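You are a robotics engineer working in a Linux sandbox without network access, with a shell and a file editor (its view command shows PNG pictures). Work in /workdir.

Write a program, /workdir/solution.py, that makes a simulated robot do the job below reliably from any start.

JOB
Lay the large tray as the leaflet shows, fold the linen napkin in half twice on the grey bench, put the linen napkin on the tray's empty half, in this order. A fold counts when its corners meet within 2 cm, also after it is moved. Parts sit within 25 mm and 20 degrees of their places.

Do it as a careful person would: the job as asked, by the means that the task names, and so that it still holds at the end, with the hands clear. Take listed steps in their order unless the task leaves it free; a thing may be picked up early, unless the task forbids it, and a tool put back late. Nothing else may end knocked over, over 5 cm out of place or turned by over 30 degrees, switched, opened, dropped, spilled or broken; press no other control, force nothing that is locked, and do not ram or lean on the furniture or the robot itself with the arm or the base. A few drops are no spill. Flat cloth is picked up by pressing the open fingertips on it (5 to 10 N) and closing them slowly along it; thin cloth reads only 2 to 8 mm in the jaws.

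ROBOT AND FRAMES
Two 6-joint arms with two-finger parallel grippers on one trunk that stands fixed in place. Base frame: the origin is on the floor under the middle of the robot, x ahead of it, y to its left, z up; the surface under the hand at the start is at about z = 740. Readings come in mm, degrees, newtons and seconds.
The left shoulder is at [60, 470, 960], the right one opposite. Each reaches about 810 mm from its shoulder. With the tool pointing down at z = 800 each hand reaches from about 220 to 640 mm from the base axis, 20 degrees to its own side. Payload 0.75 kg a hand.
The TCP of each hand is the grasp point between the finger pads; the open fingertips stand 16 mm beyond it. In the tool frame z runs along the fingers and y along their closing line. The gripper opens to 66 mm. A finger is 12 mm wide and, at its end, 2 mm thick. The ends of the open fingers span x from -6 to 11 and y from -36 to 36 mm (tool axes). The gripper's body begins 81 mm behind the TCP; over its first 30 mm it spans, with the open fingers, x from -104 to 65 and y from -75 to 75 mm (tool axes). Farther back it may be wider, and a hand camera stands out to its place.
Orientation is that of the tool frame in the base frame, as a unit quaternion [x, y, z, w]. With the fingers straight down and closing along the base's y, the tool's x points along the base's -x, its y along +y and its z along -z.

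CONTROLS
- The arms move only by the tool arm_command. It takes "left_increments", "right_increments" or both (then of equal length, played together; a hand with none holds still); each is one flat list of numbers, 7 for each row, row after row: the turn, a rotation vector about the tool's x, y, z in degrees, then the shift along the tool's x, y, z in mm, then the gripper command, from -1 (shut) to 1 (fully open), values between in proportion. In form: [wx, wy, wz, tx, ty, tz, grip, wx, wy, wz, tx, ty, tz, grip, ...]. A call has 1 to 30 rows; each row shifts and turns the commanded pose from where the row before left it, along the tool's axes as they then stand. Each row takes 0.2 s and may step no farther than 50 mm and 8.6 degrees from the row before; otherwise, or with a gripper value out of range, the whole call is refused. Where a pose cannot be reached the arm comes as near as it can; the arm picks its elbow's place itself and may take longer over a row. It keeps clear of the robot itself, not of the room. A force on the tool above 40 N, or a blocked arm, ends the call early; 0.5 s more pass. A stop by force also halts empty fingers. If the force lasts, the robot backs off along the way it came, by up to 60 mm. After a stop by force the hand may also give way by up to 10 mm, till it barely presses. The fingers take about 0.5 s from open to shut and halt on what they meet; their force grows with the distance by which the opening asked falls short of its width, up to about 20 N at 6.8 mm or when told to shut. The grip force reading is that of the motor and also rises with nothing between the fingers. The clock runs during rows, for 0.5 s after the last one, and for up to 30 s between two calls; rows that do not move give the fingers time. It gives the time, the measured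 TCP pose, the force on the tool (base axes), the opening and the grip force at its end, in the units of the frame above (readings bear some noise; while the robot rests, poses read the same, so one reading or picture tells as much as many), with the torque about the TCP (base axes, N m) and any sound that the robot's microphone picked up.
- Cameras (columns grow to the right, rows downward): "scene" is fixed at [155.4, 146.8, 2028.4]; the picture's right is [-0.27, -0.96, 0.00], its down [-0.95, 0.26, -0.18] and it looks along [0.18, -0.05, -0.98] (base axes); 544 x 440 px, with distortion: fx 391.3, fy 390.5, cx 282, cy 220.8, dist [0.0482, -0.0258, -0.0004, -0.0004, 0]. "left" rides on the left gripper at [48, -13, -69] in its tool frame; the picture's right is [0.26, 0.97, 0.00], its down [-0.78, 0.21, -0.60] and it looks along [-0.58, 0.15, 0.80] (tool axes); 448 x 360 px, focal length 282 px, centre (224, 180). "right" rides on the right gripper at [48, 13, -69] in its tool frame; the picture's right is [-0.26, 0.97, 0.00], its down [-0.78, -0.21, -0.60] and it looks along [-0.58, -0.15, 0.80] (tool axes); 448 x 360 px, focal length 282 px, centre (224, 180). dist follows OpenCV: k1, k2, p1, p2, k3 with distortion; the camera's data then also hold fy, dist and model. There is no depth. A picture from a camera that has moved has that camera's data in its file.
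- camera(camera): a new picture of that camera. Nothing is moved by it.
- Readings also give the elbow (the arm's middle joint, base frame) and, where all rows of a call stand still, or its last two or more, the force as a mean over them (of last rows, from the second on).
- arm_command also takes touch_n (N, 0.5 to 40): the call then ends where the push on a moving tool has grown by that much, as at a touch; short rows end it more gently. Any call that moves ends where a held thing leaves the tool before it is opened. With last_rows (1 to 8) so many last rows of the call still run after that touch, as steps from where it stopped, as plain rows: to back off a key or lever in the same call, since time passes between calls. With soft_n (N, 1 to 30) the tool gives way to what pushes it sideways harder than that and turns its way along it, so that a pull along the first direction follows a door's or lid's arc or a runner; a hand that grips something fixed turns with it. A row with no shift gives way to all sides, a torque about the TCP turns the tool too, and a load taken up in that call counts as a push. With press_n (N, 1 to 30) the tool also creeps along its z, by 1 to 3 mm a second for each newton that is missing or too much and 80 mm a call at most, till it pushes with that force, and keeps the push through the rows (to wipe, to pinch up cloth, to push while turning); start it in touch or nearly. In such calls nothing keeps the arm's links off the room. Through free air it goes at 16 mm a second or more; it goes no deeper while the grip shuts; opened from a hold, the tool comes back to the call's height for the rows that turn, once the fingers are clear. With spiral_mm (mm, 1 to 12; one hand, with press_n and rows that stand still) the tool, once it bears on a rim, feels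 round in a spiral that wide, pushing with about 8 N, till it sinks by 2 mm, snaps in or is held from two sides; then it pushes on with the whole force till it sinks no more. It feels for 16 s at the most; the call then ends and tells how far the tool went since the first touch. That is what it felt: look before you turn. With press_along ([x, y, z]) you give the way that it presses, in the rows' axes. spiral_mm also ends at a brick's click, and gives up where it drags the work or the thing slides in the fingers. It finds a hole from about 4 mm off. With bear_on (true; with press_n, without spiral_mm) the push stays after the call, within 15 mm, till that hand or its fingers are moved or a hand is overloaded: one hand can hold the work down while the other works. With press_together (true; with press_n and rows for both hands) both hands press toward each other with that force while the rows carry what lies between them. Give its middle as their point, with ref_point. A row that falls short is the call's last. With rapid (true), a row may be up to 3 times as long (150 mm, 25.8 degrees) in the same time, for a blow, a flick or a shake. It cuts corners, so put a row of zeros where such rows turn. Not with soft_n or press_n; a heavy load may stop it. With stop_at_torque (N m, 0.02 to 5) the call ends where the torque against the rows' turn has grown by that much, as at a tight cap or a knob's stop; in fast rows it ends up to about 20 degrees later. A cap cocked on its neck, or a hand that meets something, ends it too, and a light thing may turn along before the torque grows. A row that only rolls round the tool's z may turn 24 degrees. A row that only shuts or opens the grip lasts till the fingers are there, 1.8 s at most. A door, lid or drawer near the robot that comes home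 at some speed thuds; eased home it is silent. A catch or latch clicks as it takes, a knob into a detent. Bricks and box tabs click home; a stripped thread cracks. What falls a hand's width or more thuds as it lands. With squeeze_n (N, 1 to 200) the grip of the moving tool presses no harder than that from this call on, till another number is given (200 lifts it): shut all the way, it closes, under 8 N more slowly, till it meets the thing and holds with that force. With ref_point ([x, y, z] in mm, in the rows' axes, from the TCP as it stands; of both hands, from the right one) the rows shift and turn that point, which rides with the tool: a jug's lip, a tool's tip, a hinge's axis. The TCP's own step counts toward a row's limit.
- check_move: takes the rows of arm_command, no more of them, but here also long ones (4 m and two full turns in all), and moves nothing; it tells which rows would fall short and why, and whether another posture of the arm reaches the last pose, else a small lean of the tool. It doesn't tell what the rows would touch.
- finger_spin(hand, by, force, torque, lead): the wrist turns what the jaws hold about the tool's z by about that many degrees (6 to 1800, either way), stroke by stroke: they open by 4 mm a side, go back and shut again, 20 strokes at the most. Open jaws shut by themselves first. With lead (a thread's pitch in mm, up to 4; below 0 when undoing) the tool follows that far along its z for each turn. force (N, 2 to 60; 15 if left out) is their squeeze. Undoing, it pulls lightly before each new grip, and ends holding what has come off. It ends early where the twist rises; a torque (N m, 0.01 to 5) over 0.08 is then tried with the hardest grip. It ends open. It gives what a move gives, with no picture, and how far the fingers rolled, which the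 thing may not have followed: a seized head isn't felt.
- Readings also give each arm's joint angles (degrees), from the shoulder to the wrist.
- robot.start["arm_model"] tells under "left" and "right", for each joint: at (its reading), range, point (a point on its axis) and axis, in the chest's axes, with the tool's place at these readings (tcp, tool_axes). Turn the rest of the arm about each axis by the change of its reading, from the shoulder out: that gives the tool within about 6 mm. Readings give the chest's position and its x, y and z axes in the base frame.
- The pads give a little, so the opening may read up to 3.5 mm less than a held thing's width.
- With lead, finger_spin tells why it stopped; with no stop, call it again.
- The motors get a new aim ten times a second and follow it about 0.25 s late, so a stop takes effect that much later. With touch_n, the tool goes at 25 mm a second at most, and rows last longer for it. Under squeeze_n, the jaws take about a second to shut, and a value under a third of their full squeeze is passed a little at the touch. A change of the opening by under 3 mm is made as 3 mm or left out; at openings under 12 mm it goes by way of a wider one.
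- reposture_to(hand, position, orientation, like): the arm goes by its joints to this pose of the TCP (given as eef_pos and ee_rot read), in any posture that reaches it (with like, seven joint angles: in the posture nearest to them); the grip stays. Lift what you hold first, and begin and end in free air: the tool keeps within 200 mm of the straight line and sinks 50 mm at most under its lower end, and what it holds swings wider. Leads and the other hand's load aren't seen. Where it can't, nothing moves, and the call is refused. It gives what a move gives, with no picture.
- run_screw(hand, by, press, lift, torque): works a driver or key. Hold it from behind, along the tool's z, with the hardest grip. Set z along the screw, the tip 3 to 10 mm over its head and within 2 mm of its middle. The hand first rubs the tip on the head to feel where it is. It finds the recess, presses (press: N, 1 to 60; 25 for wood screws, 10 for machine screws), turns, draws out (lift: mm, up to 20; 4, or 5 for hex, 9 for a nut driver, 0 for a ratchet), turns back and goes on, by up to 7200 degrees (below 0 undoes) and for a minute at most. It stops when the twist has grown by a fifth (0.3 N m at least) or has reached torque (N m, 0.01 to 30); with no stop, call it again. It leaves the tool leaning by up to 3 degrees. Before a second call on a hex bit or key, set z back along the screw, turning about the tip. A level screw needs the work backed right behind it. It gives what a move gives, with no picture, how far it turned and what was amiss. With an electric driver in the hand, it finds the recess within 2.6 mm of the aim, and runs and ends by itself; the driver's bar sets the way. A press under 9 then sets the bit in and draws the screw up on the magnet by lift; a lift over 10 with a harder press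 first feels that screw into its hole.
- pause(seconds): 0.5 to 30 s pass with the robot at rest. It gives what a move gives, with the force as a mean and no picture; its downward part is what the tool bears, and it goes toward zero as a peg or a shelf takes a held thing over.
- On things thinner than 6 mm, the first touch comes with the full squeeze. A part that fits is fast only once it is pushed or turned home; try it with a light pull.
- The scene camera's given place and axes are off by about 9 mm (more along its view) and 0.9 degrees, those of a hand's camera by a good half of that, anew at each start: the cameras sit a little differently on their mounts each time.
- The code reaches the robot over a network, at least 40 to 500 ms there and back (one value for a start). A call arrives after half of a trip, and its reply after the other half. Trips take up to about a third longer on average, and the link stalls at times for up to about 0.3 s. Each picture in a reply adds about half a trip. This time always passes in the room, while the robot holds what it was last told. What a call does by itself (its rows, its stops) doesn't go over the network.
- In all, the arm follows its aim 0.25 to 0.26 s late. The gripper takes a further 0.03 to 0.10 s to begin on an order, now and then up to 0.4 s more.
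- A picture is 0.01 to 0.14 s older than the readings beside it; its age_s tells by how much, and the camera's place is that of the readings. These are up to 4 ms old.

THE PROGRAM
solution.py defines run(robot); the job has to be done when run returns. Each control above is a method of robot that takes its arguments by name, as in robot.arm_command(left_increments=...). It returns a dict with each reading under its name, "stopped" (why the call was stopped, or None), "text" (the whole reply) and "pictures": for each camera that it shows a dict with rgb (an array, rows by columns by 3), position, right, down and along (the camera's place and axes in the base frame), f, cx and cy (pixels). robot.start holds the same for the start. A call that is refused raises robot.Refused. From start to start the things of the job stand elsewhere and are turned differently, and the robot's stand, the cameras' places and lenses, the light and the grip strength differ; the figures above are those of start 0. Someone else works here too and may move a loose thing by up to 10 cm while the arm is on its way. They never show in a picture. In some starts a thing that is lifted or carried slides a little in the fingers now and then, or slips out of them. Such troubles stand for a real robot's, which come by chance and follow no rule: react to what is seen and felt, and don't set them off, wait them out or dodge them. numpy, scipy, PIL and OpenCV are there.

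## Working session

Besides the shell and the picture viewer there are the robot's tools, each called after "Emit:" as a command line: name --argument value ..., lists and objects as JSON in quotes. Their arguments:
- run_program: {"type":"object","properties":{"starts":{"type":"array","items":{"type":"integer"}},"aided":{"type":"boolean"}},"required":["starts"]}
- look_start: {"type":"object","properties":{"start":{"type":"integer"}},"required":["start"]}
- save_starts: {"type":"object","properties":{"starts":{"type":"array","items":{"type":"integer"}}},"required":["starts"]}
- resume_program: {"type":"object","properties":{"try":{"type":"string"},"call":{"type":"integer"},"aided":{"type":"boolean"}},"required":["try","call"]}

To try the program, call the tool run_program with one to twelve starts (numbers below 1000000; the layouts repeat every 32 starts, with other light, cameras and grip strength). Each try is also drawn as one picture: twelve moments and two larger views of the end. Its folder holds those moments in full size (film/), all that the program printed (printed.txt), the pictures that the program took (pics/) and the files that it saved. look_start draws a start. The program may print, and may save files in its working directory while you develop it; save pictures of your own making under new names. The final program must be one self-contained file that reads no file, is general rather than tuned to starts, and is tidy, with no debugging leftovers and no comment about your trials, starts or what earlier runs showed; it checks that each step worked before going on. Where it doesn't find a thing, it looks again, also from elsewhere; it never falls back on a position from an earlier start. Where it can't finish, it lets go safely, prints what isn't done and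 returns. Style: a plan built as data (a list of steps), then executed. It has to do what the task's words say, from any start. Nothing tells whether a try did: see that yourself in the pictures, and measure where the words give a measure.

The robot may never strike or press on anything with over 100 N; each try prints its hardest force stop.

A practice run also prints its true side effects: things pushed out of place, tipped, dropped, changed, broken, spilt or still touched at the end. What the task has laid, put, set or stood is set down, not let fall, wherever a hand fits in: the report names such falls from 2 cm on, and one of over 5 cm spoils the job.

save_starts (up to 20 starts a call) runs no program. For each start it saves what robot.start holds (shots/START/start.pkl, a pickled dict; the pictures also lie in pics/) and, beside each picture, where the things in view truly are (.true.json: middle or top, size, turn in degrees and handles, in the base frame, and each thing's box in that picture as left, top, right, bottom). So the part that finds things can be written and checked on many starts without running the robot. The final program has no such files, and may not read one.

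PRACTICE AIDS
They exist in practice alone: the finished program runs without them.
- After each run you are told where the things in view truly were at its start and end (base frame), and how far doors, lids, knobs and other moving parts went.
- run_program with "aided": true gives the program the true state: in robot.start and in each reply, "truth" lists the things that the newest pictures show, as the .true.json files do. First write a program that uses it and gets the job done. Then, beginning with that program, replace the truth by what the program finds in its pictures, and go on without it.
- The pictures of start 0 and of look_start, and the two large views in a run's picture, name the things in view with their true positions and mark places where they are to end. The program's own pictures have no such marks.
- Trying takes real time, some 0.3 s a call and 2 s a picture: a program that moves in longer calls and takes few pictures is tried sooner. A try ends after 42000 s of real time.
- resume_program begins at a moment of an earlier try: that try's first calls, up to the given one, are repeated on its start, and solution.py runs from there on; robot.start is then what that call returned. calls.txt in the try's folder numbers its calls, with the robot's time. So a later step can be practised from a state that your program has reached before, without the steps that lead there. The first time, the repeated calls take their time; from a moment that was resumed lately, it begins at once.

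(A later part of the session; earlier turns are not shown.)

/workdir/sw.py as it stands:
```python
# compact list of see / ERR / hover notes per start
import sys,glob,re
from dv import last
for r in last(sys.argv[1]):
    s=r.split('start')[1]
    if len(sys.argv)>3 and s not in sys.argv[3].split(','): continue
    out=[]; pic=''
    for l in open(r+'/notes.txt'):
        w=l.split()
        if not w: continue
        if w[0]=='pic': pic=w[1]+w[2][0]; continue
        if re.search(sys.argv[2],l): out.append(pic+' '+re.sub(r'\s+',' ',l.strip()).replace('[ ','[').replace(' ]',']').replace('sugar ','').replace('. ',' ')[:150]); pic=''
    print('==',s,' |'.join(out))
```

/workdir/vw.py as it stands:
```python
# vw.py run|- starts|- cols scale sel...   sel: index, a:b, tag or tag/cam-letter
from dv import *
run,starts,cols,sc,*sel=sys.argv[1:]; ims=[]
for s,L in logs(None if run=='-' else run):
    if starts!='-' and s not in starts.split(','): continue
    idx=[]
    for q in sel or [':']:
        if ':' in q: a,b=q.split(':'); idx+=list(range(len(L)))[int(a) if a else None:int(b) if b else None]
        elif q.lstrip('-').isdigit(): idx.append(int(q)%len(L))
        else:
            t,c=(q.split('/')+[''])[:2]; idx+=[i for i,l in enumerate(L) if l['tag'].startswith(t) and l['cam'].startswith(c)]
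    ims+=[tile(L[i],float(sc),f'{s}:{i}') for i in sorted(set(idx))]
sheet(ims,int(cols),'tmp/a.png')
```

Emit:
run_program --starts '[0,1,2,3,4,5,7,9,11,15,34,43]' --aided true

```text
start 0: the program ran to its end; ended at 275 s after 114 calls; force stops 0; side effects: none; picture: runs/032_start0/film.png
truly, at the start (base frame, mm): green saucer middle [326.0, 265.0, 751.0], turned -85.0 degrees; green cup middle [639.0, 252.0, 771.0], turned 117.0 degrees; sugar sachet middle [566.0, -303.0, 781.0], turned -78.0 degrees; linen napkin middle [400.0, -50.0, 740.0], its own corners [[255.0, 85.0, 740.0], [265.0, -195.0, 740.0], [545.0, -185.0, 740.0], [535.0, 95.0, 740.0]], 100% lying open; grey bench top [560.0, -150.0, 740.0], turned -90.0 degrees; tray's empty half top [390.0, -332.0, 748.0], turned -90.0 degrees; microwave timer dial middle [550.0, 827.0, 1007.0], turned to 0.0 degrees (shut 0.0, open 300.0); large wooden tray middle [390.0, -415.0, 748.0], turned -90.0 degrees; sugar holder middle [566.0, -303.0, 752.0], turned -78.0 degrees; leaflet middle [737.0, -483.0, 873.0], turned -98.0 degrees
truly, at the end (base frame, mm): green saucer middle [326.0, 265.0, 751.0], turned -85.0 degrees; green cup middle [639.0, 252.0, 771.0], turned 117.0 degrees; sugar sachet middle [566.0, -303.0, 781.0], turned -78.0 degrees; linen napkin middle [378.0, -331.0, 753.0], its own corners [[335.0, -253.0, 750.0], [335.0, -252.0, 749.0], [338.0, -252.0, 748.0], [342.0, -250.0, 750.0]], 18% lying open; grey bench top [560.0, -150.0, 740.0], turned -90.0 degrees; tray's empty half top [390.0, -332.0, 748.0], turned -90.0 degrees; large wooden tray middle [390.0, -415.0, 748.0], turned -90.0 degrees
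truly, parts that move: microwave timer dial turns from 0 (shut) to 300 (open) degrees: 0 at the start, 0 to 0 on the way, 0 at the end

start 1: the program ran to its end; ended at 161 s after 68 calls; force stops 0; side effects: none; picture: runs/032_start1/film.png
truly, at the start (base frame, mm): green saucer middle [337.0, 254.0, 751.0], turned -117.0 degrees; green cup middle [594.0, 213.0, 771.0], turned 32.0 degrees; sugar sachet middle [635.0, -357.0, 781.0], turned -95.0 degrees; linen napkin middle [450.0, -50.0, 740.0], its own corners [[305.0, 85.0, 740.0], [315.0, -195.0, 740.0], [595.0, -185.0, 740.0], [585.0, 95.0, 740.0]], 100% lying open; grey bench top [610.0, -150.0, 740.0], turned -90.0 degrees; tray's empty half top [440.0, -332.0, 748.0], turned -90.0 degrees; microwave timer dial middle [600.0, 827.0, 1007.0], turned to 0.0 degrees (shut 0.0, open 300.0); microwave power dial middle [600.0, 827.0, 1104.0], turned to 180.0 degrees (shut 0.0, open 180.0); large wooden tray middle [440.0, -415.0, 748.0], turned -90.0 degrees; sugar holder middle [635.0, -357.0, 752.0], turned -95.0 degrees; leaflet middle [806.0, -377.0, 873.0], turned -96.0 degrees
truly, at the end (base frame, mm): green saucer middle [337.0, 254.0, 751.0], turned -117.0 degrees; green cup middle [594.0, 213.0, 771.0], turned 32.0 degrees; sugar sachet middle [635.0, -357.0, 781.0], turned -95.0 degrees; linen napkin middle [454.0, -55.0, 741.0], its own corners [[335.0, 86.0, 740.0], [334.0, -194.0, 740.0], [572.0, -196.0, 740.0], [573.0, 84.0, 740.0]], 87% lying open; grey bench top [610.0, -150.0, 740.0], turned -90.0 degrees; tray's empty half top [440.0, -332.0, 748.0], turned -90.0 degrees; large wooden tray middle [440.0, -415.0, 748.0], turned -90.0 degrees
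truly, parts that move: microwave timer dial turns from 0 (shut) to 300 (open) degrees: 0 at the start, 0 to 0 on the way, 0 at the end; microwave power dial turns from 0 (shut) to 180 (open) degrees: 180 at the start, 180 to 180 on the way, 180 at the end
Could not fold the napkin in half: the napkin cannot be made out.
Not done: fold the napkin in half; fold the napkin in half again; make the napkin's corners meet; put the napkin on the tray's empty half; make the napkin's corners meet on the tray.

start 2: the program ran to its end; ended at 264 s after 125 calls; force stops 0; side effects: none; picture: runs/032_start2/film.png
truly, at the start (base frame, mm): green saucer middle [366.0, 304.0, 751.0], turned -102.0 degrees; green cup middle [646.0, 289.0, 771.0], turned 149.0 degrees; sugar sachet middle [629.0, -267.0, 781.0], turned -84.0 degrees; linen napkin middle [450.0, 50.0, 740.0], its own corners [[305.0, 185.0, 740.0], [315.0, -95.0, 740.0], [595.0, -85.0, 740.0], [585.0, 195.0, 740.0]], 100% lying open; grey bench top [610.0, -50.0, 740.0], turned -90.0 degrees; tray's empty half top [440.0, -232.0, 748.0], turned -90.0 degrees; microwave timer dial middle [600.0, 927.0, 1007.0], turned to 0.0 degrees (shut 0.0, open 300.0); microwave power dial middle [600.0, 927.0, 1104.0], turned to 180.0 degrees (shut 0.0, open 180.0); brass finial middle [400.0, -1040.0, 775.0], turned -90.0 degrees
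truly, at the end (base frame, mm): green saucer middle [348.0, 362.0, 751.0], turned -98.0 degrees; green cup middle [646.0, 289.0, 771.0], turned 149.0 degrees; sugar sachet middle [629.0, -267.0, 781.0], turned -84.0 degrees; linen napkin middle [428.0, -237.0, 753.0], its own corners [[381.0, -164.0, 748.0], [375.0, -172.0, 752.0], [379.0, -165.0, 748.0], [383.0, -174.0, 749.0]], 18% lying open; grey bench top [610.0, -50.0, 740.0], turned -90.0 degrees; tray's empty half top [440.0, -232.0, 748.0], turned -90.0 degrees; large wooden tray middle [440.0, -315.0, 748.0], turned -90.0 degrees
truly, parts that move: microwave timer dial turns from 0 (shut) to 300 (open) degrees: 0 at the start, 0 to 0 on the way, 0 at the end; microwave power dial turns from 0 (shut) to 180 (open) degrees: 180 at the start, 180 to 180 on the way, 180 at the end

start 3: the program ran to its end; ended at 282 s after 127 calls; force stops 0; side effects: none; picture: runs/032_start3/film.png
truly, at the start (base frame, mm): green saucer middle [417.0, 437.0, 751.0], turned 99.0 degrees; green cup middle [656.0, 191.0, 771.0], turned 133.0 degrees; sugar sachet middle [572.0, -59.0, 781.0], turned -113.0 degrees; linen napkin middle [343.0, 234.0, 740.0], its own corners [[204.0, 375.0, 740.0], [202.0, 95.0, 740.0], [482.0, 93.0, 740.0], [484.0, 373.0, 740.0]], 100% lying open; grey bench top [560.0, 100.0, 740.0], turned -90.0 degrees; tray's empty half top [390.0, -82.0, 748.0], turned -90.0 degrees; large wooden tray middle [390.0, -165.0, 748.0], turned -90.0 degrees; sugar holder middle [572.0, -59.0, 752.0], turned -113.0 degrees; leaflet middle [756.0, -176.0, 873.0], turned -99.0 degrees
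truly, at the end (base frame, mm): green saucer middle [417.0, 437.0, 751.0], turned 99.0 degrees; green cup middle [656.0, 191.0, 771.0], turned 133.0 degrees; sugar sachet middle [572.0, -59.0, 781.0], turned -113.0 degrees; linen napkin middle [364.0, -120.0, 755.0], its own corners [[296.0, -56.0, 750.0], [308.0, -80.0, 753.0], [300.0, -71.0, 749.0], [291.0, -67.0, 748.0]], 19% lying open; grey bench top [560.0, 100.0, 740.0], turned -90.0 degrees; tray's empty half top [390.0, -82.0, 748.0], turned -90.0 degrees
Could not put the napkin on the tray's empty half: the napkin lies off the middle of the tray's empty half.
Not done: put the napkin on the tray's empty half; make the napkin's corners meet on the tray.

start 4: the program ran to its end; ended at 315 s after 129 calls; force stops 0; side effects: none; picture: runs/032_start4/film.png
truly, at the start (base frame, mm): green saucer middle [359.0, 208.0, 751.0], turned -117.0 degrees; green cup middle [550.0, 223.0, 771.0], turned -72.0 degrees; sugar sachet middle [649.0, -346.0, 781.0], turned -92.0 degrees; linen napkin middle [481.0, -106.0, 740.0], its own corners [[335.0, 28.0, 740.0], [347.0, -252.0, 740.0], [627.0, -240.0, 740.0], [615.0, 40.0, 740.0]], 100% lying open; grey bench top [610.0, -200.0, 740.0], turned -90.0 degrees; tray's empty half top [440.0, -382.0, 748.0], turned -90.0 degrees; large wooden tray middle [440.0, -465.0, 748.0], turned -90.0 degrees
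truly, at the end (base frame, mm): green saucer middle [359.0, 208.0, 751.0], turned -117.0 degrees; green cup middle [550.0, 223.0, 771.0], turned -72.0 degrees; sugar sachet middle [649.0, -346.0, 781.0], turned -92.0 degrees; linen napkin middle [438.0, -394.0, 755.0], its own corners [[379.0, -335.0, 758.0], [379.0, -338.0, 756.0], [380.0, -335.0, 756.0], [381.0, -339.0, 757.0]], 16% lying open; grey bench top [610.0, -200.0, 740.0], turned -90.0 degrees; tray's empty half top [440.0, -382.0, 748.0], turned -90.0 degrees; large wooden tray middle [440.0, -465.0, 748.0], turned -90.0 degrees

start 5: the program ran to its end; ended at 321 s after 128 calls; force stops 0; side effects: none; picture: runs/032_start5/film.png
truly, at the start (base frame, mm): green saucer middle [366.0, 334.0, 751.0], turned 16.0 degrees; green cup middle [634.0, 200.0, 771.0], turned 46.0 degrees; sugar sachet middle [581.0, -113.0, 781.0], turned -66.0 degrees; linen napkin middle [400.0, 0.0, 740.0], its own corners [[255.0, 135.0, 740.0], [265.0, -145.0, 740.0], [545.0, -135.0, 740.0], [535.0, 145.0, 740.0]], 100% lying open; grey bench top [560.0, -100.0, 740.0], turned -90.0 degrees; tray's empty half top [390.0, -282.0, 748.0], turned -90.0 degrees; large wooden tray middle [390.0, -365.0, 748.0], turned -90.0 degrees; microwave timer dial middle [550.0, 877.0, 1007.0], turned to 0.0 degrees (shut 0.0, open 300.0); sugar holder middle [581.0, -113.0, 752.0], turned -66.0 degrees
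truly, at the end (base frame, mm): green saucer middle [366.0, 334.0, 751.0], turned 16.0 degrees; green cup middle [634.0, 200.0, 771.0], turned 46.0 degrees; sugar sachet middle [585.0, -110.0, 781.0], turned -72.0 degrees; linen napkin middle [378.0, -280.0, 752.0], its own corners [[331.0, -208.0, 748.0], [330.0, -218.0, 750.0], [326.0, -215.0, 748.0], [330.0, -213.0, 749.0]], 18% lying open; grey bench top [560.0, -100.0, 740.0], turned -90.0 degrees; tray's empty half top [390.0, -282.0, 748.0], turned -90.0 degrees; large wooden tray middle [390.0, -365.0, 748.0], turned -90.0 degrees
truly, parts that move: microwave timer dial turns from 0 (shut) to 300 (open) degrees: 0 at the start, 0 to 0 on the way, 0 at the end

start 7: the program ran to its end; ended at 145 s after 67 calls; force stops 0; side effects: none; picture: runs/032_start7/film.png
truly, at the start (base frame, mm): green saucer middle [338.0, 184.0, 751.0], turned -86.0 degrees; green cup middle [524.0, 92.0, 771.0], turned -37.0 degrees; sugar sachet middle [629.0, -354.0, 781.0], turned -80.0 degrees; linen napkin middle [450.0, -150.0, 740.0], its own corners [[305.0, -15.0, 740.0], [315.0, -295.0, 740.0], [595.0, -285.0, 740.0], [585.0, -5.0, 740.0]], 100% lying open; grey bench top [610.0, -250.0, 740.0], turned -90.0 degrees; tray's empty half top [440.0, -432.0, 748.0], turned -90.0 degrees; large wooden tray middle [440.0, -515.0, 748.0], turned -90.0 degrees; sugar holder middle [629.0, -354.0, 752.0], turned -80.0 degrees
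truly, at the end (base frame, mm): green saucer middle [338.0, 184.0, 751.0], turned -86.0 degrees; green cup middle [524.0, 92.0, 771.0], turned -37.0 degrees; sugar sachet middle [629.0, -354.0, 781.0], turned -80.0 degrees; linen napkin middle [449.0, -153.0, 741.0], its own corners [[330.0, -15.0, 740.0], [334.0, -295.0, 740.0], [564.0, -293.0, 740.0], [566.0, -13.0, 740.0]], 86% lying open; grey bench top [610.0, -250.0, 740.0], turned -90.0 degrees; tray's empty half top [440.0, -432.0, 748.0], turned -90.0 degrees; large wooden tray middle [440.0, -515.0, 748.0], turned -90.0 degrees
Could not fold the napkin in half: the napkin cannot be made out.
Not done: fold the napkin in half; fold the napkin in half again; make the napkin's corners meet; put the napkin on the tray's empty half; make the napkin's corners meet on the tray.

start 9: the program ran to its end; ended at 247 s after 97 calls; force stops 0; side effects: none; picture: runs/032_start9/film.png
truly, at the start (base frame, mm): green saucer middle [356.0, 323.0, 751.0], turned -86.0 degrees; green cup middle [665.0, 180.0, 771.0], turned -74.0 degrees; sugar sachet middle [629.0, -223.0, 781.0], turned -75.0 degrees; linen napkin middle [442.0, 42.0, 740.0], its own corners [[290.0, 168.0, 740.0], [316.0, -110.0, 740.0], [594.0, -84.0, 740.0], [568.0, 194.0, 740.0]], 100% lying open; grey bench top [610.0, -50.0, 740.0], turned -90.0 degrees; tray's empty half top [440.0, -232.0, 748.0], turned -90.0 degrees
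truly, at the end (base frame, mm): green saucer middle [356.0, 323.0, 751.0], turned -86.0 degrees; green cup middle [665.0, 180.0, 771.0], turned -74.0 degrees; sugar sachet middle [629.0, -223.0, 781.0], turned -75.0 degrees; linen napkin middle [416.0, 81.0, 743.0], its own corners [[505.0, 187.0, 741.0], [291.0, 125.0, 741.0], [291.0, 123.0, 740.0], [506.0, 181.0, 740.0]], 39% lying open; grey bench top [610.0, -50.0, 740.0], turned -90.0 degrees; tray's empty half top [440.0, -232.0, 748.0], turned -90.0 degrees; large wooden tray middle [440.0, -315.0, 748.0], turned -90.0 degrees
Could not fold the napkin in half again: the napkin cannot be made out.
Not done: fold the napkin in half again; make the napkin's corners meet; put the napkin on the tray's empty half; make the napkin's corners meet on the tray.

start 11: the program ran to its end; ended at 147 s after 67 calls; force stops 0; side effects: none; picture: runs/032_start11/film.png
truly, at the start (base frame, mm): green saucer middle [400.0, 396.0, 751.0], turned -84.0 degrees; green cup middle [582.0, 274.0, 771.0], turned -81.0 degrees; sugar sachet middle [566.0, -218.0, 781.0], turned -94.0 degrees; linen napkin middle [386.0, 16.0, 740.0], its own corners [[239.0, 148.0, 740.0], [254.0, -131.0, 740.0], [533.0, -116.0, 740.0], [518.0, 163.0, 740.0]], 100% lying open; grey bench top [560.0, -100.0, 740.0], turned -90.0 degrees; tray's empty half top [390.0, -282.0, 748.0], turned -90.0 degrees; sugar holder middle [566.0, -218.0, 752.0], turned -94.0 degrees; large wooden tray middle [390.0, -365.0, 748.0], turned -90.0 degrees; leaflet middle [733.0, -239.0, 873.0], turned -95.0 degrees
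truly, at the end (base frame, mm): green saucer middle [400.0, 396.0, 751.0], turned -84.0 degrees; green cup middle [582.0, 274.0, 771.0], turned -81.0 degrees; sugar sachet middle [566.0, -218.0, 781.0], turned -94.0 degrees; linen napkin middle [388.0, 17.0, 741.0], its own corners [[263.0, 150.0, 740.0], [278.0, -130.0, 740.0], [516.0, -115.0, 740.0], [496.0, 164.0, 740.0]], 87% lying open; grey bench top [560.0, -100.0, 740.0], turned -90.0 degrees; tray's empty half top [390.0, -282.0, 748.0], turned -90.0 degrees; large wooden tray middle [390.0, -365.0, 748.0], turned -90.0 degrees
Could not fold the napkin in half: the napkin cannot be made out.
Not done: fold the napkin in half; fold the napkin in half again; make the napkin's corners meet; put the napkin on the tray's empty half; make the napkin's corners meet on the tray.

start 15: the program ran to its end; ended at 276 s after 111 calls; force stops 0; side effects: none; picture: runs/032_start15/film.png
truly, at the start (base frame, mm): green saucer middle [418.0, 281.0, 751.0], turned 174.0 degrees; green cup middle [701.0, 187.0, 771.0], turned 86.0 degrees; sugar sachet middle [621.0, -116.0, 781.0], turned -87.0 degrees; linen napkin middle [450.0, 50.0, 740.0], its own corners [[305.0, 185.0, 740.0], [315.0, -95.0, 740.0], [595.0, -85.0, 740.0], [585.0, 195.0, 740.0]], 100% lying open; grey bench top [610.0, -50.0, 740.0], turned -90.0 degrees; tray's empty half top [440.0, -232.0, 748.0], turned -90.0 degrees; brass finial middle [450.0, -1040.0, 775.0], turned -90.0 degrees
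truly, at the end (base frame, mm): green saucer middle [418.0, 281.0, 751.0], turned 174.0 degrees; green cup middle [701.0, 187.0, 771.0], turned 86.0 degrees; sugar sachet middle [621.0, -116.0, 781.0], turned -87.0 degrees; linen napkin middle [427.0, -229.0, 753.0], its own corners [[376.0, -157.0, 751.0], [380.0, -157.0, 752.0], [378.0, -156.0, 752.0], [382.0, -156.0, 751.0]], 17% lying open; grey bench top [610.0, -50.0, 740.0], turned -90.0 degrees; tray's empty half top [440.0, -232.0, 748.0], turned -90.0 degrees; large wooden tray middle [440.0, -315.0, 748.0], turned -90.0 degrees

start 34: the program ran to its end; ended at 250 s after 101 calls; force stops 0; side effects: none; picture: runs/032_start34/film.png
truly, at the start (base frame, mm): green saucer middle [366.0, 304.0, 751.0], turned -102.0 degrees; green cup middle [646.0, 289.0, 771.0], turned 149.0 degrees; sugar sachet middle [629.0, -267.0, 781.0], turned -84.0 degrees; linen napkin middle [450.0, 50.0, 740.0], its own corners [[305.0, 185.0, 740.0], [315.0, -95.0, 740.0], [595.0, -85.0, 740.0], [585.0, 195.0, 740.0]], 100% lying open; grey bench top [610.0, -50.0, 740.0], turned -90.0 degrees; tray's empty half top [440.0, -232.0, 748.0], turned -90.0 degrees; large wooden tray middle [440.0, -315.0, 748.0], turned -90.0 degrees; sugar holder middle [629.0, -267.0, 752.0], turned -84.0 degrees
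truly, at the end (base frame, mm): green saucer middle [366.0, 304.0, 751.0], turned -102.0 degrees; green cup middle [646.0, 289.0, 771.0], turned 149.0 degrees; sugar sachet middle [629.0, -267.0, 781.0], turned -84.0 degrees; linen napkin middle [434.0, 74.0, 743.0], its own corners [[529.0, 170.0, 740.0], [312.0, 124.0, 741.0], [311.0, 126.0, 740.0], [519.0, 170.0, 740.0]], 37% lying open; grey bench top [610.0, -50.0, 740.0], turned -90.0 degrees; tray's empty half top [440.0, -232.0, 748.0], turned -90.0 degrees; large wooden tray middle [440.0, -315.0, 748.0], turned -90.0 degrees
Could not fold the napkin in half again: the napkin is nowhere to be seen.
Not done: fold the napkin in half again; make the napkin's corners meet; put the napkin on the tray's empty half; make the napkin's corners meet on the tray.

start 43: the program ran to its end; ended at 236 s after 101 calls; force stops 0; side effects: none; picture: runs/032_start43/film.png
truly, at the start (base frame, mm): green saucer middle [400.0, 396.0, 751.0], turned -84.0 degrees; green cup middle [582.0, 274.0, 771.0], turned -81.0 degrees; sugar sachet middle [566.0, -218.0, 781.0], turned -94.0 degrees; linen napkin middle [386.0, 16.0, 740.0], its own corners [[239.0, 148.0, 740.0], [254.0, -131.0, 740.0], [533.0, -116.0, 740.0], [518.0, 163.0, 740.0]], 100% lying open; grey bench top [560.0, -100.0, 740.0], turned -90.0 degrees; tray's empty half top [390.0, -282.0, 748.0], turned -90.0 degrees; sugar holder middle [566.0, -218.0, 752.0], turned -94.0 degrees; large wooden tray middle [390.0, -365.0, 748.0], turned -90.0 degrees; leaflet middle [733.0, -239.0, 873.0], turned -95.0 degrees
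truly, at the end (base frame, mm): green saucer middle [400.0, 396.0, 751.0], turned -84.0 degrees; green cup middle [582.0, 274.0, 771.0], turned -81.0 degrees; sugar sachet middle [566.0, -218.0, 781.0], turned -94.0 degrees; linen napkin middle [431.0, 85.0, 744.0], its own corners [[514.0, 185.0, 741.0], [317.0, 140.0, 746.0], [314.0, 140.0, 743.0], [511.0, 183.0, 740.0]], 36% lying open; grey bench top [560.0, -100.0, 740.0], turned -90.0 degrees; tray's empty half top [390.0, -282.0, 748.0], turned -90.0 degrees; large wooden tray middle [390.0, -365.0, 748.0], turned -90.0 degrees
Could not fold the napkin in half again: the napkin is nowhere to be seen.
Not done: fold the napkin in half again; make the napkin's corners meet; put the napkin on the tray's empty half; make the napkin's corners meet on the tray.
```

```bash
cd /workdir; python3 sw.py 032 "^(REL pinch|REL up|STOP|RESULT tips|VARIANT|as seen)" | sed 's/REL //g; s/VARIANT {.biases.://; s/.force.: 7, .limit.: 12//; s/RESULT //g; s/ None//g' | cut -c1-1300
```

```text
== 0   (4.2, 2.4), 'depth': 10, } |19l as seen [0.3 -0.3 0.] 39 64 |20r as seen [0.3 0.1 0.] 46 64 | pinch l level 0.2 0.1 shift -0.0 0.7 z 1.2 F 19 w 1.6 | pinch r level 0.1 0.1 shift 0.1 2.2 z -0.3 F 17 w 1.6 |22r up 1.6 1.6 |27l as seen [0.4 0.1 0.] 32 43 |28r as seen [0.6 0.3 0.] 41 43 | pinch l level 0.1 0.1 shift 2.3 2.6 z 2.8 F 18 w 5.4 | pinch r level 0.2 0.2 shift 1.2 2.4 z 2.0 F 17 w 4.8 |30r up 1.9 2.2 |34l tips 1.58 true 7 |37r as seen [-1.2 3.2 0.] 13 26 | pinch r level -2.4 -2.5 shift -0.2 -25.3 z 1.1 F 0 w 2.2 |41r tips 9.96 true 8
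== 1   (4.8, 2.8), 'depth': 13, } |18l as seen [-0.4 -0.7 0.] 44 66 |19r as seen [0.1 -0.2 0.] 43 66 | pinch l level -0.1 -0.0 shift 0.2 0.9 z 0.2 F 19 w 4.9 | pinch r level 0.2 0.3 shift 0.7 0.1 z -0.3 F 17 w 1.7 |21r STOP 115.8 stopped in row 5 (left hand): the held thing left the tool; the commanded pose is now the measured one [('left', [446.0, 78.0, 775.0], [-6. | up 0.0 1.7 stopped in row 5 (left hand): the held thing left the tool; the commanded pose is now the measured one
== 2   (-0.5, -0.3), 'depth': 10, } |19l as seen [-0.4 -0.6 0.] 41 62 |20r as seen [-0 -0.2 0.] 37 62 | pinch l level 0.0 0.3 shift -0.6 -0.9 z -0.6 F 17 w 1.6 | pinch r level -0.2 -0.4 shift -0.5 -1.5 z 0.4 F 11 w 1.6 |22r up 1.6 1.6 |27l as seen [0.2 0.5 0.] 28 46 |28r as seen [1.1 -0.4 0.] 43 46 | pinch l level 0.1 0.5 shift 1.1 1.2 z 1.7 F 19 w 2.0 | pinch r level 0.1 -0.2 shift 2.3 1.9 z 2.6 F 10 w 2.2 |30r up 2.0 2.2 |34l tips 16.32 true 15 |35l pinch l level -0.2 -0.0 shift -0.7 -0.5 z 0.7 F 6 w 12.4 |37l tips 5.32 true 10 |40r as seen [0.6 1.9 0.] 13 25 | pinch r level -2.6 -1.9 shift 0.6 -14.1 z 1.0 F 10 w 2.0 |44r tips 11.24 true 11
== 3   (4.8, 2.8), 'depth': 13, } |18l as seen [0.5 0.7 0.] 31 60 |19r as seen [-1.2 -0.7 0.] 26 60 | pinch l level 0.1 0.2 shift 1.1 2.1 z 0.2 F 17 w 1.7 | pinch r level -0.1 -0.1 shift -0.3 -0.8 z -0.6 F 14 w 1.7 |21r up 1.7 1.7 |26l as seen [-0.2 2.9 0.] 31 45 |27r as seen [-3.2 -0.9 0.] 40 45 | pinch l level -0.0 -0.6 shift 2.0 3.5 z 2.3 F 18 w 2.0 | pinch r level -0.0 0.2 shift 0.9 -1.7 z 0.6 F 19 w 2.0 |29r up 2.0 2.0 |33l tips 20.57 true 23 |34l pinch l level 0.2 0.0 shift 0.7 0.7 z 0.7 F 12 w 13.5 |36l tips 12.04 true 21 |39r as seen [-7 4 0.] 13 28 |41r as seen [-0.6 3.8 0.] 14 27 | pinch r level -2.4 -2.5 shift -0.5 -18.5 z 1.6 F 4 w 2.0
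== 4   (4.8, 2.8), 'depth': 10, } |18l as seen [-0.5 -0.3 0.] 30 64 |19r as seen [0.1 0.3 0.] 42 64 | pinch l level -0.0 0.0 shift 1.3 0.0 z 0.1 F 17 w 1.7 | pinch r level -0.1 0.3 shift -0.6 1.4 z -0.2 F 17 w 1.7 |21r up 1.7 1.7 |26l as seen [-0 1.1 0.] 29 46 |27r as seen [-0.7 -1 0.] 44 46 | pinch l level -0.2 -0.2 shift 0.3 0.4 z 2.0 F 18 w 1.7 | pinch r level -0.1 -0.2 shift 1.7 1.4 z 2.2 F 19 w 2.0 |29r up 1.7 2.0 |33l tips 13.73 true 12 |34l pinch l level 0.1 -0.1 shift -1.3 -0.6 z 0.6 F 10 w 13.0 |36l tips 5.59 true 5 |39r as seen [-3 3.4 0.] 9 26 |41r as seen [-3.2 3.8 0.] 11 27 | pinch r level -2.4 -2.3 shift -0.1 -19.2 z 1.3 F 4 w 2.3 |46r tips 3.64 true 5
== 5   (-0.5, -0.3), 'depth': 10, } |20l as seen [-0.2 -0.3 0.] 44 59 |21r as seen [-0.4 0 0.] 36 59 | pinch l level 0.1 0.1 shift -0.0 -0.2 z 0.3 F 18 w 1.8 | pinch r level 0.1 0.2 shift 0.3 1.5 z 1.6 F 19 w 1.5 |23r up 1.5 1.5 |28l as seen [0.8 0.6 0.] 28 46 |29r as seen [1 0.3 0.] 44 46 | pinch l level 0.0 -0.6 shift -0.2 3.3 z 2.7 F 18 w 1.8 | pinch r level -0.1 -0.7 shift 1.8 3.4 z 3.5 F 18 w 2.2 |31r up 1.8 2.0 |35l tips 12.35 true 9 |36l pinch l level -0.1 -0.1 shift -0.1 0.1 z 0.9 F 11 w 11.9 |38l tips 9.49 true 7 |41r as seen [-0.6 0.5 0.] 15 25 | pinch r level -2.6 -2.3 shift 0.2 -18.7 z 2.5 F 3 w 2.6 |45r tips 10.61 true 10
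== 7   (4.2, 2.4), 'depth': 10, } |18l as seen [0 -0.4 0.] 36 63 |19r as seen [-1.2 0.7 0.] 41 63 | pinch l level 0.1 0.0 shift 0.8 1.5 z 0.3 F 11 w 0.0 | pinch r level 0.0 0.3 shift 0.9 0.3 z -0.6 F 13 w 1.8
== 9   (4.8, 2.8), 'depth': 10, } |18l as seen [-0.3 -0 0.] 41 58 |19r as seen [-0.6 0.2 0.] 32 58 | pinch l level -0.0 0.1 shift 0.8 -0.4 z -0.5 F 10 w 1.5 | pinch r level 0.1 -0.0 shift 0.7 0.6 z 1.1 F 18 w 1.5 |21r up 1.5 1.5 |26l as seen [-5.8 2.7 0.] 16 46 |27r as seen [-1.3 -0.4 0.] 39 46 | pinch l level -0.1 -0.3 shift 0.6 0.7 z 1.9 F 16 w 2.3 | pinch r level -0.1 -0.0 shift 1.1 3.7 z 1.4 F 21 w 3.0 |29r STOP 189.8 stopped in row 4 (right hand): the held thing left the tool; the commanded pose is now the measured one [('left', [402.0, 126.0, 772.0], [- | up 2.3 0.0 stopped in row 4 (right hand): the held thing left the tool; the commanded pose is now the measured one
== 11   (-0.5, -0.3), 'depth': 10, } |18l as seen [0.7 -0.1 0.] 42 58 |19r as seen [-1 -0.3 0.] 35 58 | pinch l level 0.1 0.1 shift -1.2 0.1 z 0.2 F 17 w 1.5 | pinch r level -0.2 -0.2 shift -0.3 -0.3 z 0.2 F 16 w 0.0
== 15   (-0.5, -0.3), 'depth': 13, } |18l as seen [1 -0.7 0.] 42 62 |19r as seen [-0 0.1 0.] 38 62 | pinch l level 0.1 0.1 shift -0.1 -0.1 z -0.1 F 18 w 1.7 | pinch r level 0.1 0.0 shift 1.0 0.5 z 0.6 F 19 w 1.7 |21r up 1.7 1.5 |26l as seen [-3.5 2.4 0.] 20 44 |27r as seen [-1.2 -1.3 0.] 40 44 | pinch l level -0.1 -0.2 shift 1.5 3.0 z 1.6 F 18 w 2.0 | pinch r level -0.1 -0.0 shift 0.4 3.1 z 2.3 F 18 w 2.8 |29r up 1.8 2.7 |33l tips 7.43 true 7 |36r as seen [-1.6 -0.7 0.] 12 26 | pinch r level -2.5 -2.4 shift 0.4 -22.1 z 1.3 F 3 w 2.1 |40r tips 3.2 true 6
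== 34   (4.8, 2.8), 'depth': 10, } |18l as seen [-0.4 -0.6 0.] 42 62 |19r as seen [-0.4 -0.1 0.] 40 62 | pinch l level 0.2 0.0 shift 0.9 0.6 z -0.4 F 14 w 1.6 | pinch r level 0.1 -0.1 shift -0.3 -0.5 z 0.5 F 17 w 1.6 |21r up 1.6 1.6 |26l as seen [-0.2 0.6 0.] 24 40 |27r as seen [0 0 0.] 40 40 | pinch l level -0.1 -0.1 shift 1.4 0.7 z 1.9 F 18 w 2.7 | pinch r level -0.2 -0.0 shift 0.5 2.9 z 1.2 F 19 w 0.0
== 43   (-0.5, -0.3), 'depth': 10, } |18l as seen [0.5 0.1 0.] 44 62 |19r as seen [-0.2 -0.1 0.] 39 62 | pinch l level 0.2 0.2 shift 1.3 0.9 z 0.1 F 17 w 1.7 | pinch r level 0.1 0.2 shift -0.1 0.1 z 0.1 F 17 w 1.7 |21r up 1.7 1.7 |26l as seen [-1.2 1.9 0.] 27 43 |27r as seen [-0.3 -0 0.] 35 43 | pinch l level 0.1 -0.0 shift 2.1 3.0 z 2.4 F 18 w 2.0 | pinch r level -0.1 -0.2 shift 1.0 1.2 z 0.8 F 14 w 0.0
```

```bash
cd /workdir && for r in 030 031 032; do for d in runs/${r}_start*; do echo -n "${d##*/} "; grep -E "^plan fold|^REL pinch" $d/notes.txt | head -6 | sed -E 's/plan fold.*to \[[^]]*\] [0-9.]+ \[ *(-?[0-9]+)\.[^]]*\] \[ *(-?[0-9]+)\..*/| p \1 \2/; s/REL pinch (.) level .* z ([-0-9.]+) F ([-0-9]+) w ([0-9.]+).*/\1 z\2 F\3 w\4/' | tr '\n' ' '; echo; done; done; python3 vw.py 032 1,7,11,9,34,43 6 0.7 pinch
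```

```text
030_start12 | p 12 -4 l z1.1 F18 w1.8 r z0.2 F18 w1.8 | p 32 32 l z2.4 F17 w3.1 r z2.5 F21 w2.1 
030_start13 | p 12 0 l z1.2 F16 w1.8 r z0.0 F17 w1.5 | p 32 32 l z2.9 F19 w1.8 r z1.7 F18 w1.8 
030_start14 | p -4 8 l z-0.1 F15 w1.7 r z0.4 F18 w1.7 | p 32 32 l z2.3 F20 w2.0 r z2.2 F18 w3.5 
030_start15 | p -4 8 l z-0.2 F15 w1.5 r z0.1 F20 w1.7 | p 32 32 l z1.5 F19 w2.0 r z2.1 F18 w2.1 
030_start32 | p -4 8 l z0.3 F16 w1.5 r z1.5 F20 w1.5 | p 32 32 l z2.3 F20 w1.9 r z3.2 F18 w1.9 
030_start33 | p 12 -4 l z0.5 F18 w1.7 r z-0.4 F20 w3.4 | p 32 32 l z2.2 F18 w2.0 r z2.1 F18 w3.8 
030_start34 | p 0 12 l z-0.3 F17 w1.6 r z0.1 F17 w1.6 | p 32 32 l z1.4 F16 w2.3 r z2.9 F18 w2.0 
030_start35 | p -4 24 l z-0.1 F13 w1.6 r z0.9 F16 w1.7 | p 32 32 l z2.2 F19 w5.1 r z2.0 F18 w2.1 
030_start36 | p 16 -4 l z0.3 F18 w1.6 r z-0.1 F15 w2.0 | p 32 32 l z1.7 F19 w4.3 r z2.1 F18 w2.0 
030_start37 | p -4 8 l z0.1 F17 w1.7 r z1.1 F17 w1.7 | p 32 36 l z2.3 F20 w1.7 r z2.9 F18 w2.0 
030_start38 
030_start39 | p 20 12 
031_start40 | p 12 -4 l z1.2 F17 w1.6 r z-0.7 F16 w1.6 | p 32 32 l z2.4 F19 w3.9 r z2.4 F19 w2.0 
031_start41 | p 0 12 l z0.2 F18 w1.6 r z0.4 F16 w1.8 | p 32 32 l z2.0 F19 w3.7 r z1.2 F16 w2.8 
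031_start42 | p -4 8 l z0.1 F19 w1.7 r z-0.0 F17 w1.7 | p 32 32 l z2.2 F16 w1.9 r z1.1 F15 w3.6 
031_start43 | p -4 8 l z-0.0 F16 w1.7 r z0.0 F18 w1.7 | p 32 32 l z2.2 F15 w2.0 r z1.8 F17 w2.2 
031_start44 | p 12 -4 l z0.4 F17 w1.6 r z-0.2 F16 w1.6 
031_start45 | p 12 0 l z1.1 F19 w1.8 r z0.2 F17 w1.8 | p 32 32 l z2.8 F18 w2.0 r z2.2 F17 w2.2 
031_start46 | p -4 8 l z0.2 F17 w1.8 r z-0.0 F15 w1.8 | p 32 32 l z2.4 F19 w1.9 r z1.7 F14 w1.9 
031_start47 
031_start65 | p -4 12 l z-0.2 F14 w1.5 r z-0.1 F18 w1.7 | p 32 32 | p 32 32 l z1.6 F19 w2.0 
031_start67 | p -4 24 l z-0.5 F17 w1.7 r z1.2 F18 w1.7 | p 32 32 l z2.1 F22 w2.9 r z2.5 F17 w3.6 
031_start70 | p 12 0 l z1.1 F15 w1.8 r z0.6 F17 w1.8 | p 32 32 l z2.1 F17 w2.0 r z2.3 F17 w2.0 
031_start71 | p 16 -4 l z0.6 F8 w1.6 r z-1.4 F15 w1.6 | p 32 32 l z1.5 F17 w3.6 r z1.6 F17 w4.0 
032_start0 | p 12 -4 l z1.2 F19 w1.6 r z-0.3 F17 w1.6 | p 32 32 l z2.8 F18 w5.4 r z2.0 F17 w4.8 
032_start1 | p 12 -4 l z0.2 F19 w4.9 r z-0.3 F17 w1.7 
032_start11 | p -4 12 l z0.2 F17 w1.5 r z0.2 F16 w0.0 
032_start15 | p -4 12 l z-0.1 F18 w1.7 r z0.6 F19 w1.7 | p 32 32 l z1.6 F18 w2.0 r z2.3 F18 w2.8 
032_start2 | p -4 12 l z-0.6 F17 w1.6 r z0.4 F11 w1.6 | p 32 32 l z1.7 F19 w2.0 r z2.6 F10 w2.2 
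032_start3 | p 8 24 l z0.2 F17 w1.7 r z-0.6 F14 w1.7 | p 32 32 l z2.3 F18 w2.0 r z0.6 F19 w2.0 
032_start34 | p -4 12 l z-0.4 F14 w1.6 r z0.5 F17 w1.6 | p 32 32 l z1.9 F18 w2.7 r z1.2 F19 w0.0 
032_start4 | p 16 -4 l z0.1 F17 w1.7 r z-0.2 F17 w1.7 | p 32 32 l z2.0 F18 w1.7 r z2.2 F19 w2.0 
032_start43 | p -4 12 l z0.1 F17 w1.7 r z0.1 F17 w1.7 | p 32 40 l z2.4 F18 w2.0 r z0.8 F14 w0.0 
032_start5 | p -4 12 l z0.3 F18 w1.8 r z1.6 F19 w1.5 | p 32 32 l z2.7 F18 w1.8 r z3.5 F18 w2.2 
032_start7 | p 16 -4 l z0.3 F11 w0.0 r z-0.6 F13 w1.8 
032_start9 | p -4 12 l z-0.5 F10 w1.5 r z1.1 F18 w1.5 | p 40 36 l z1.9 F16 w2.3 r z1.4 F21 w3.0 
```

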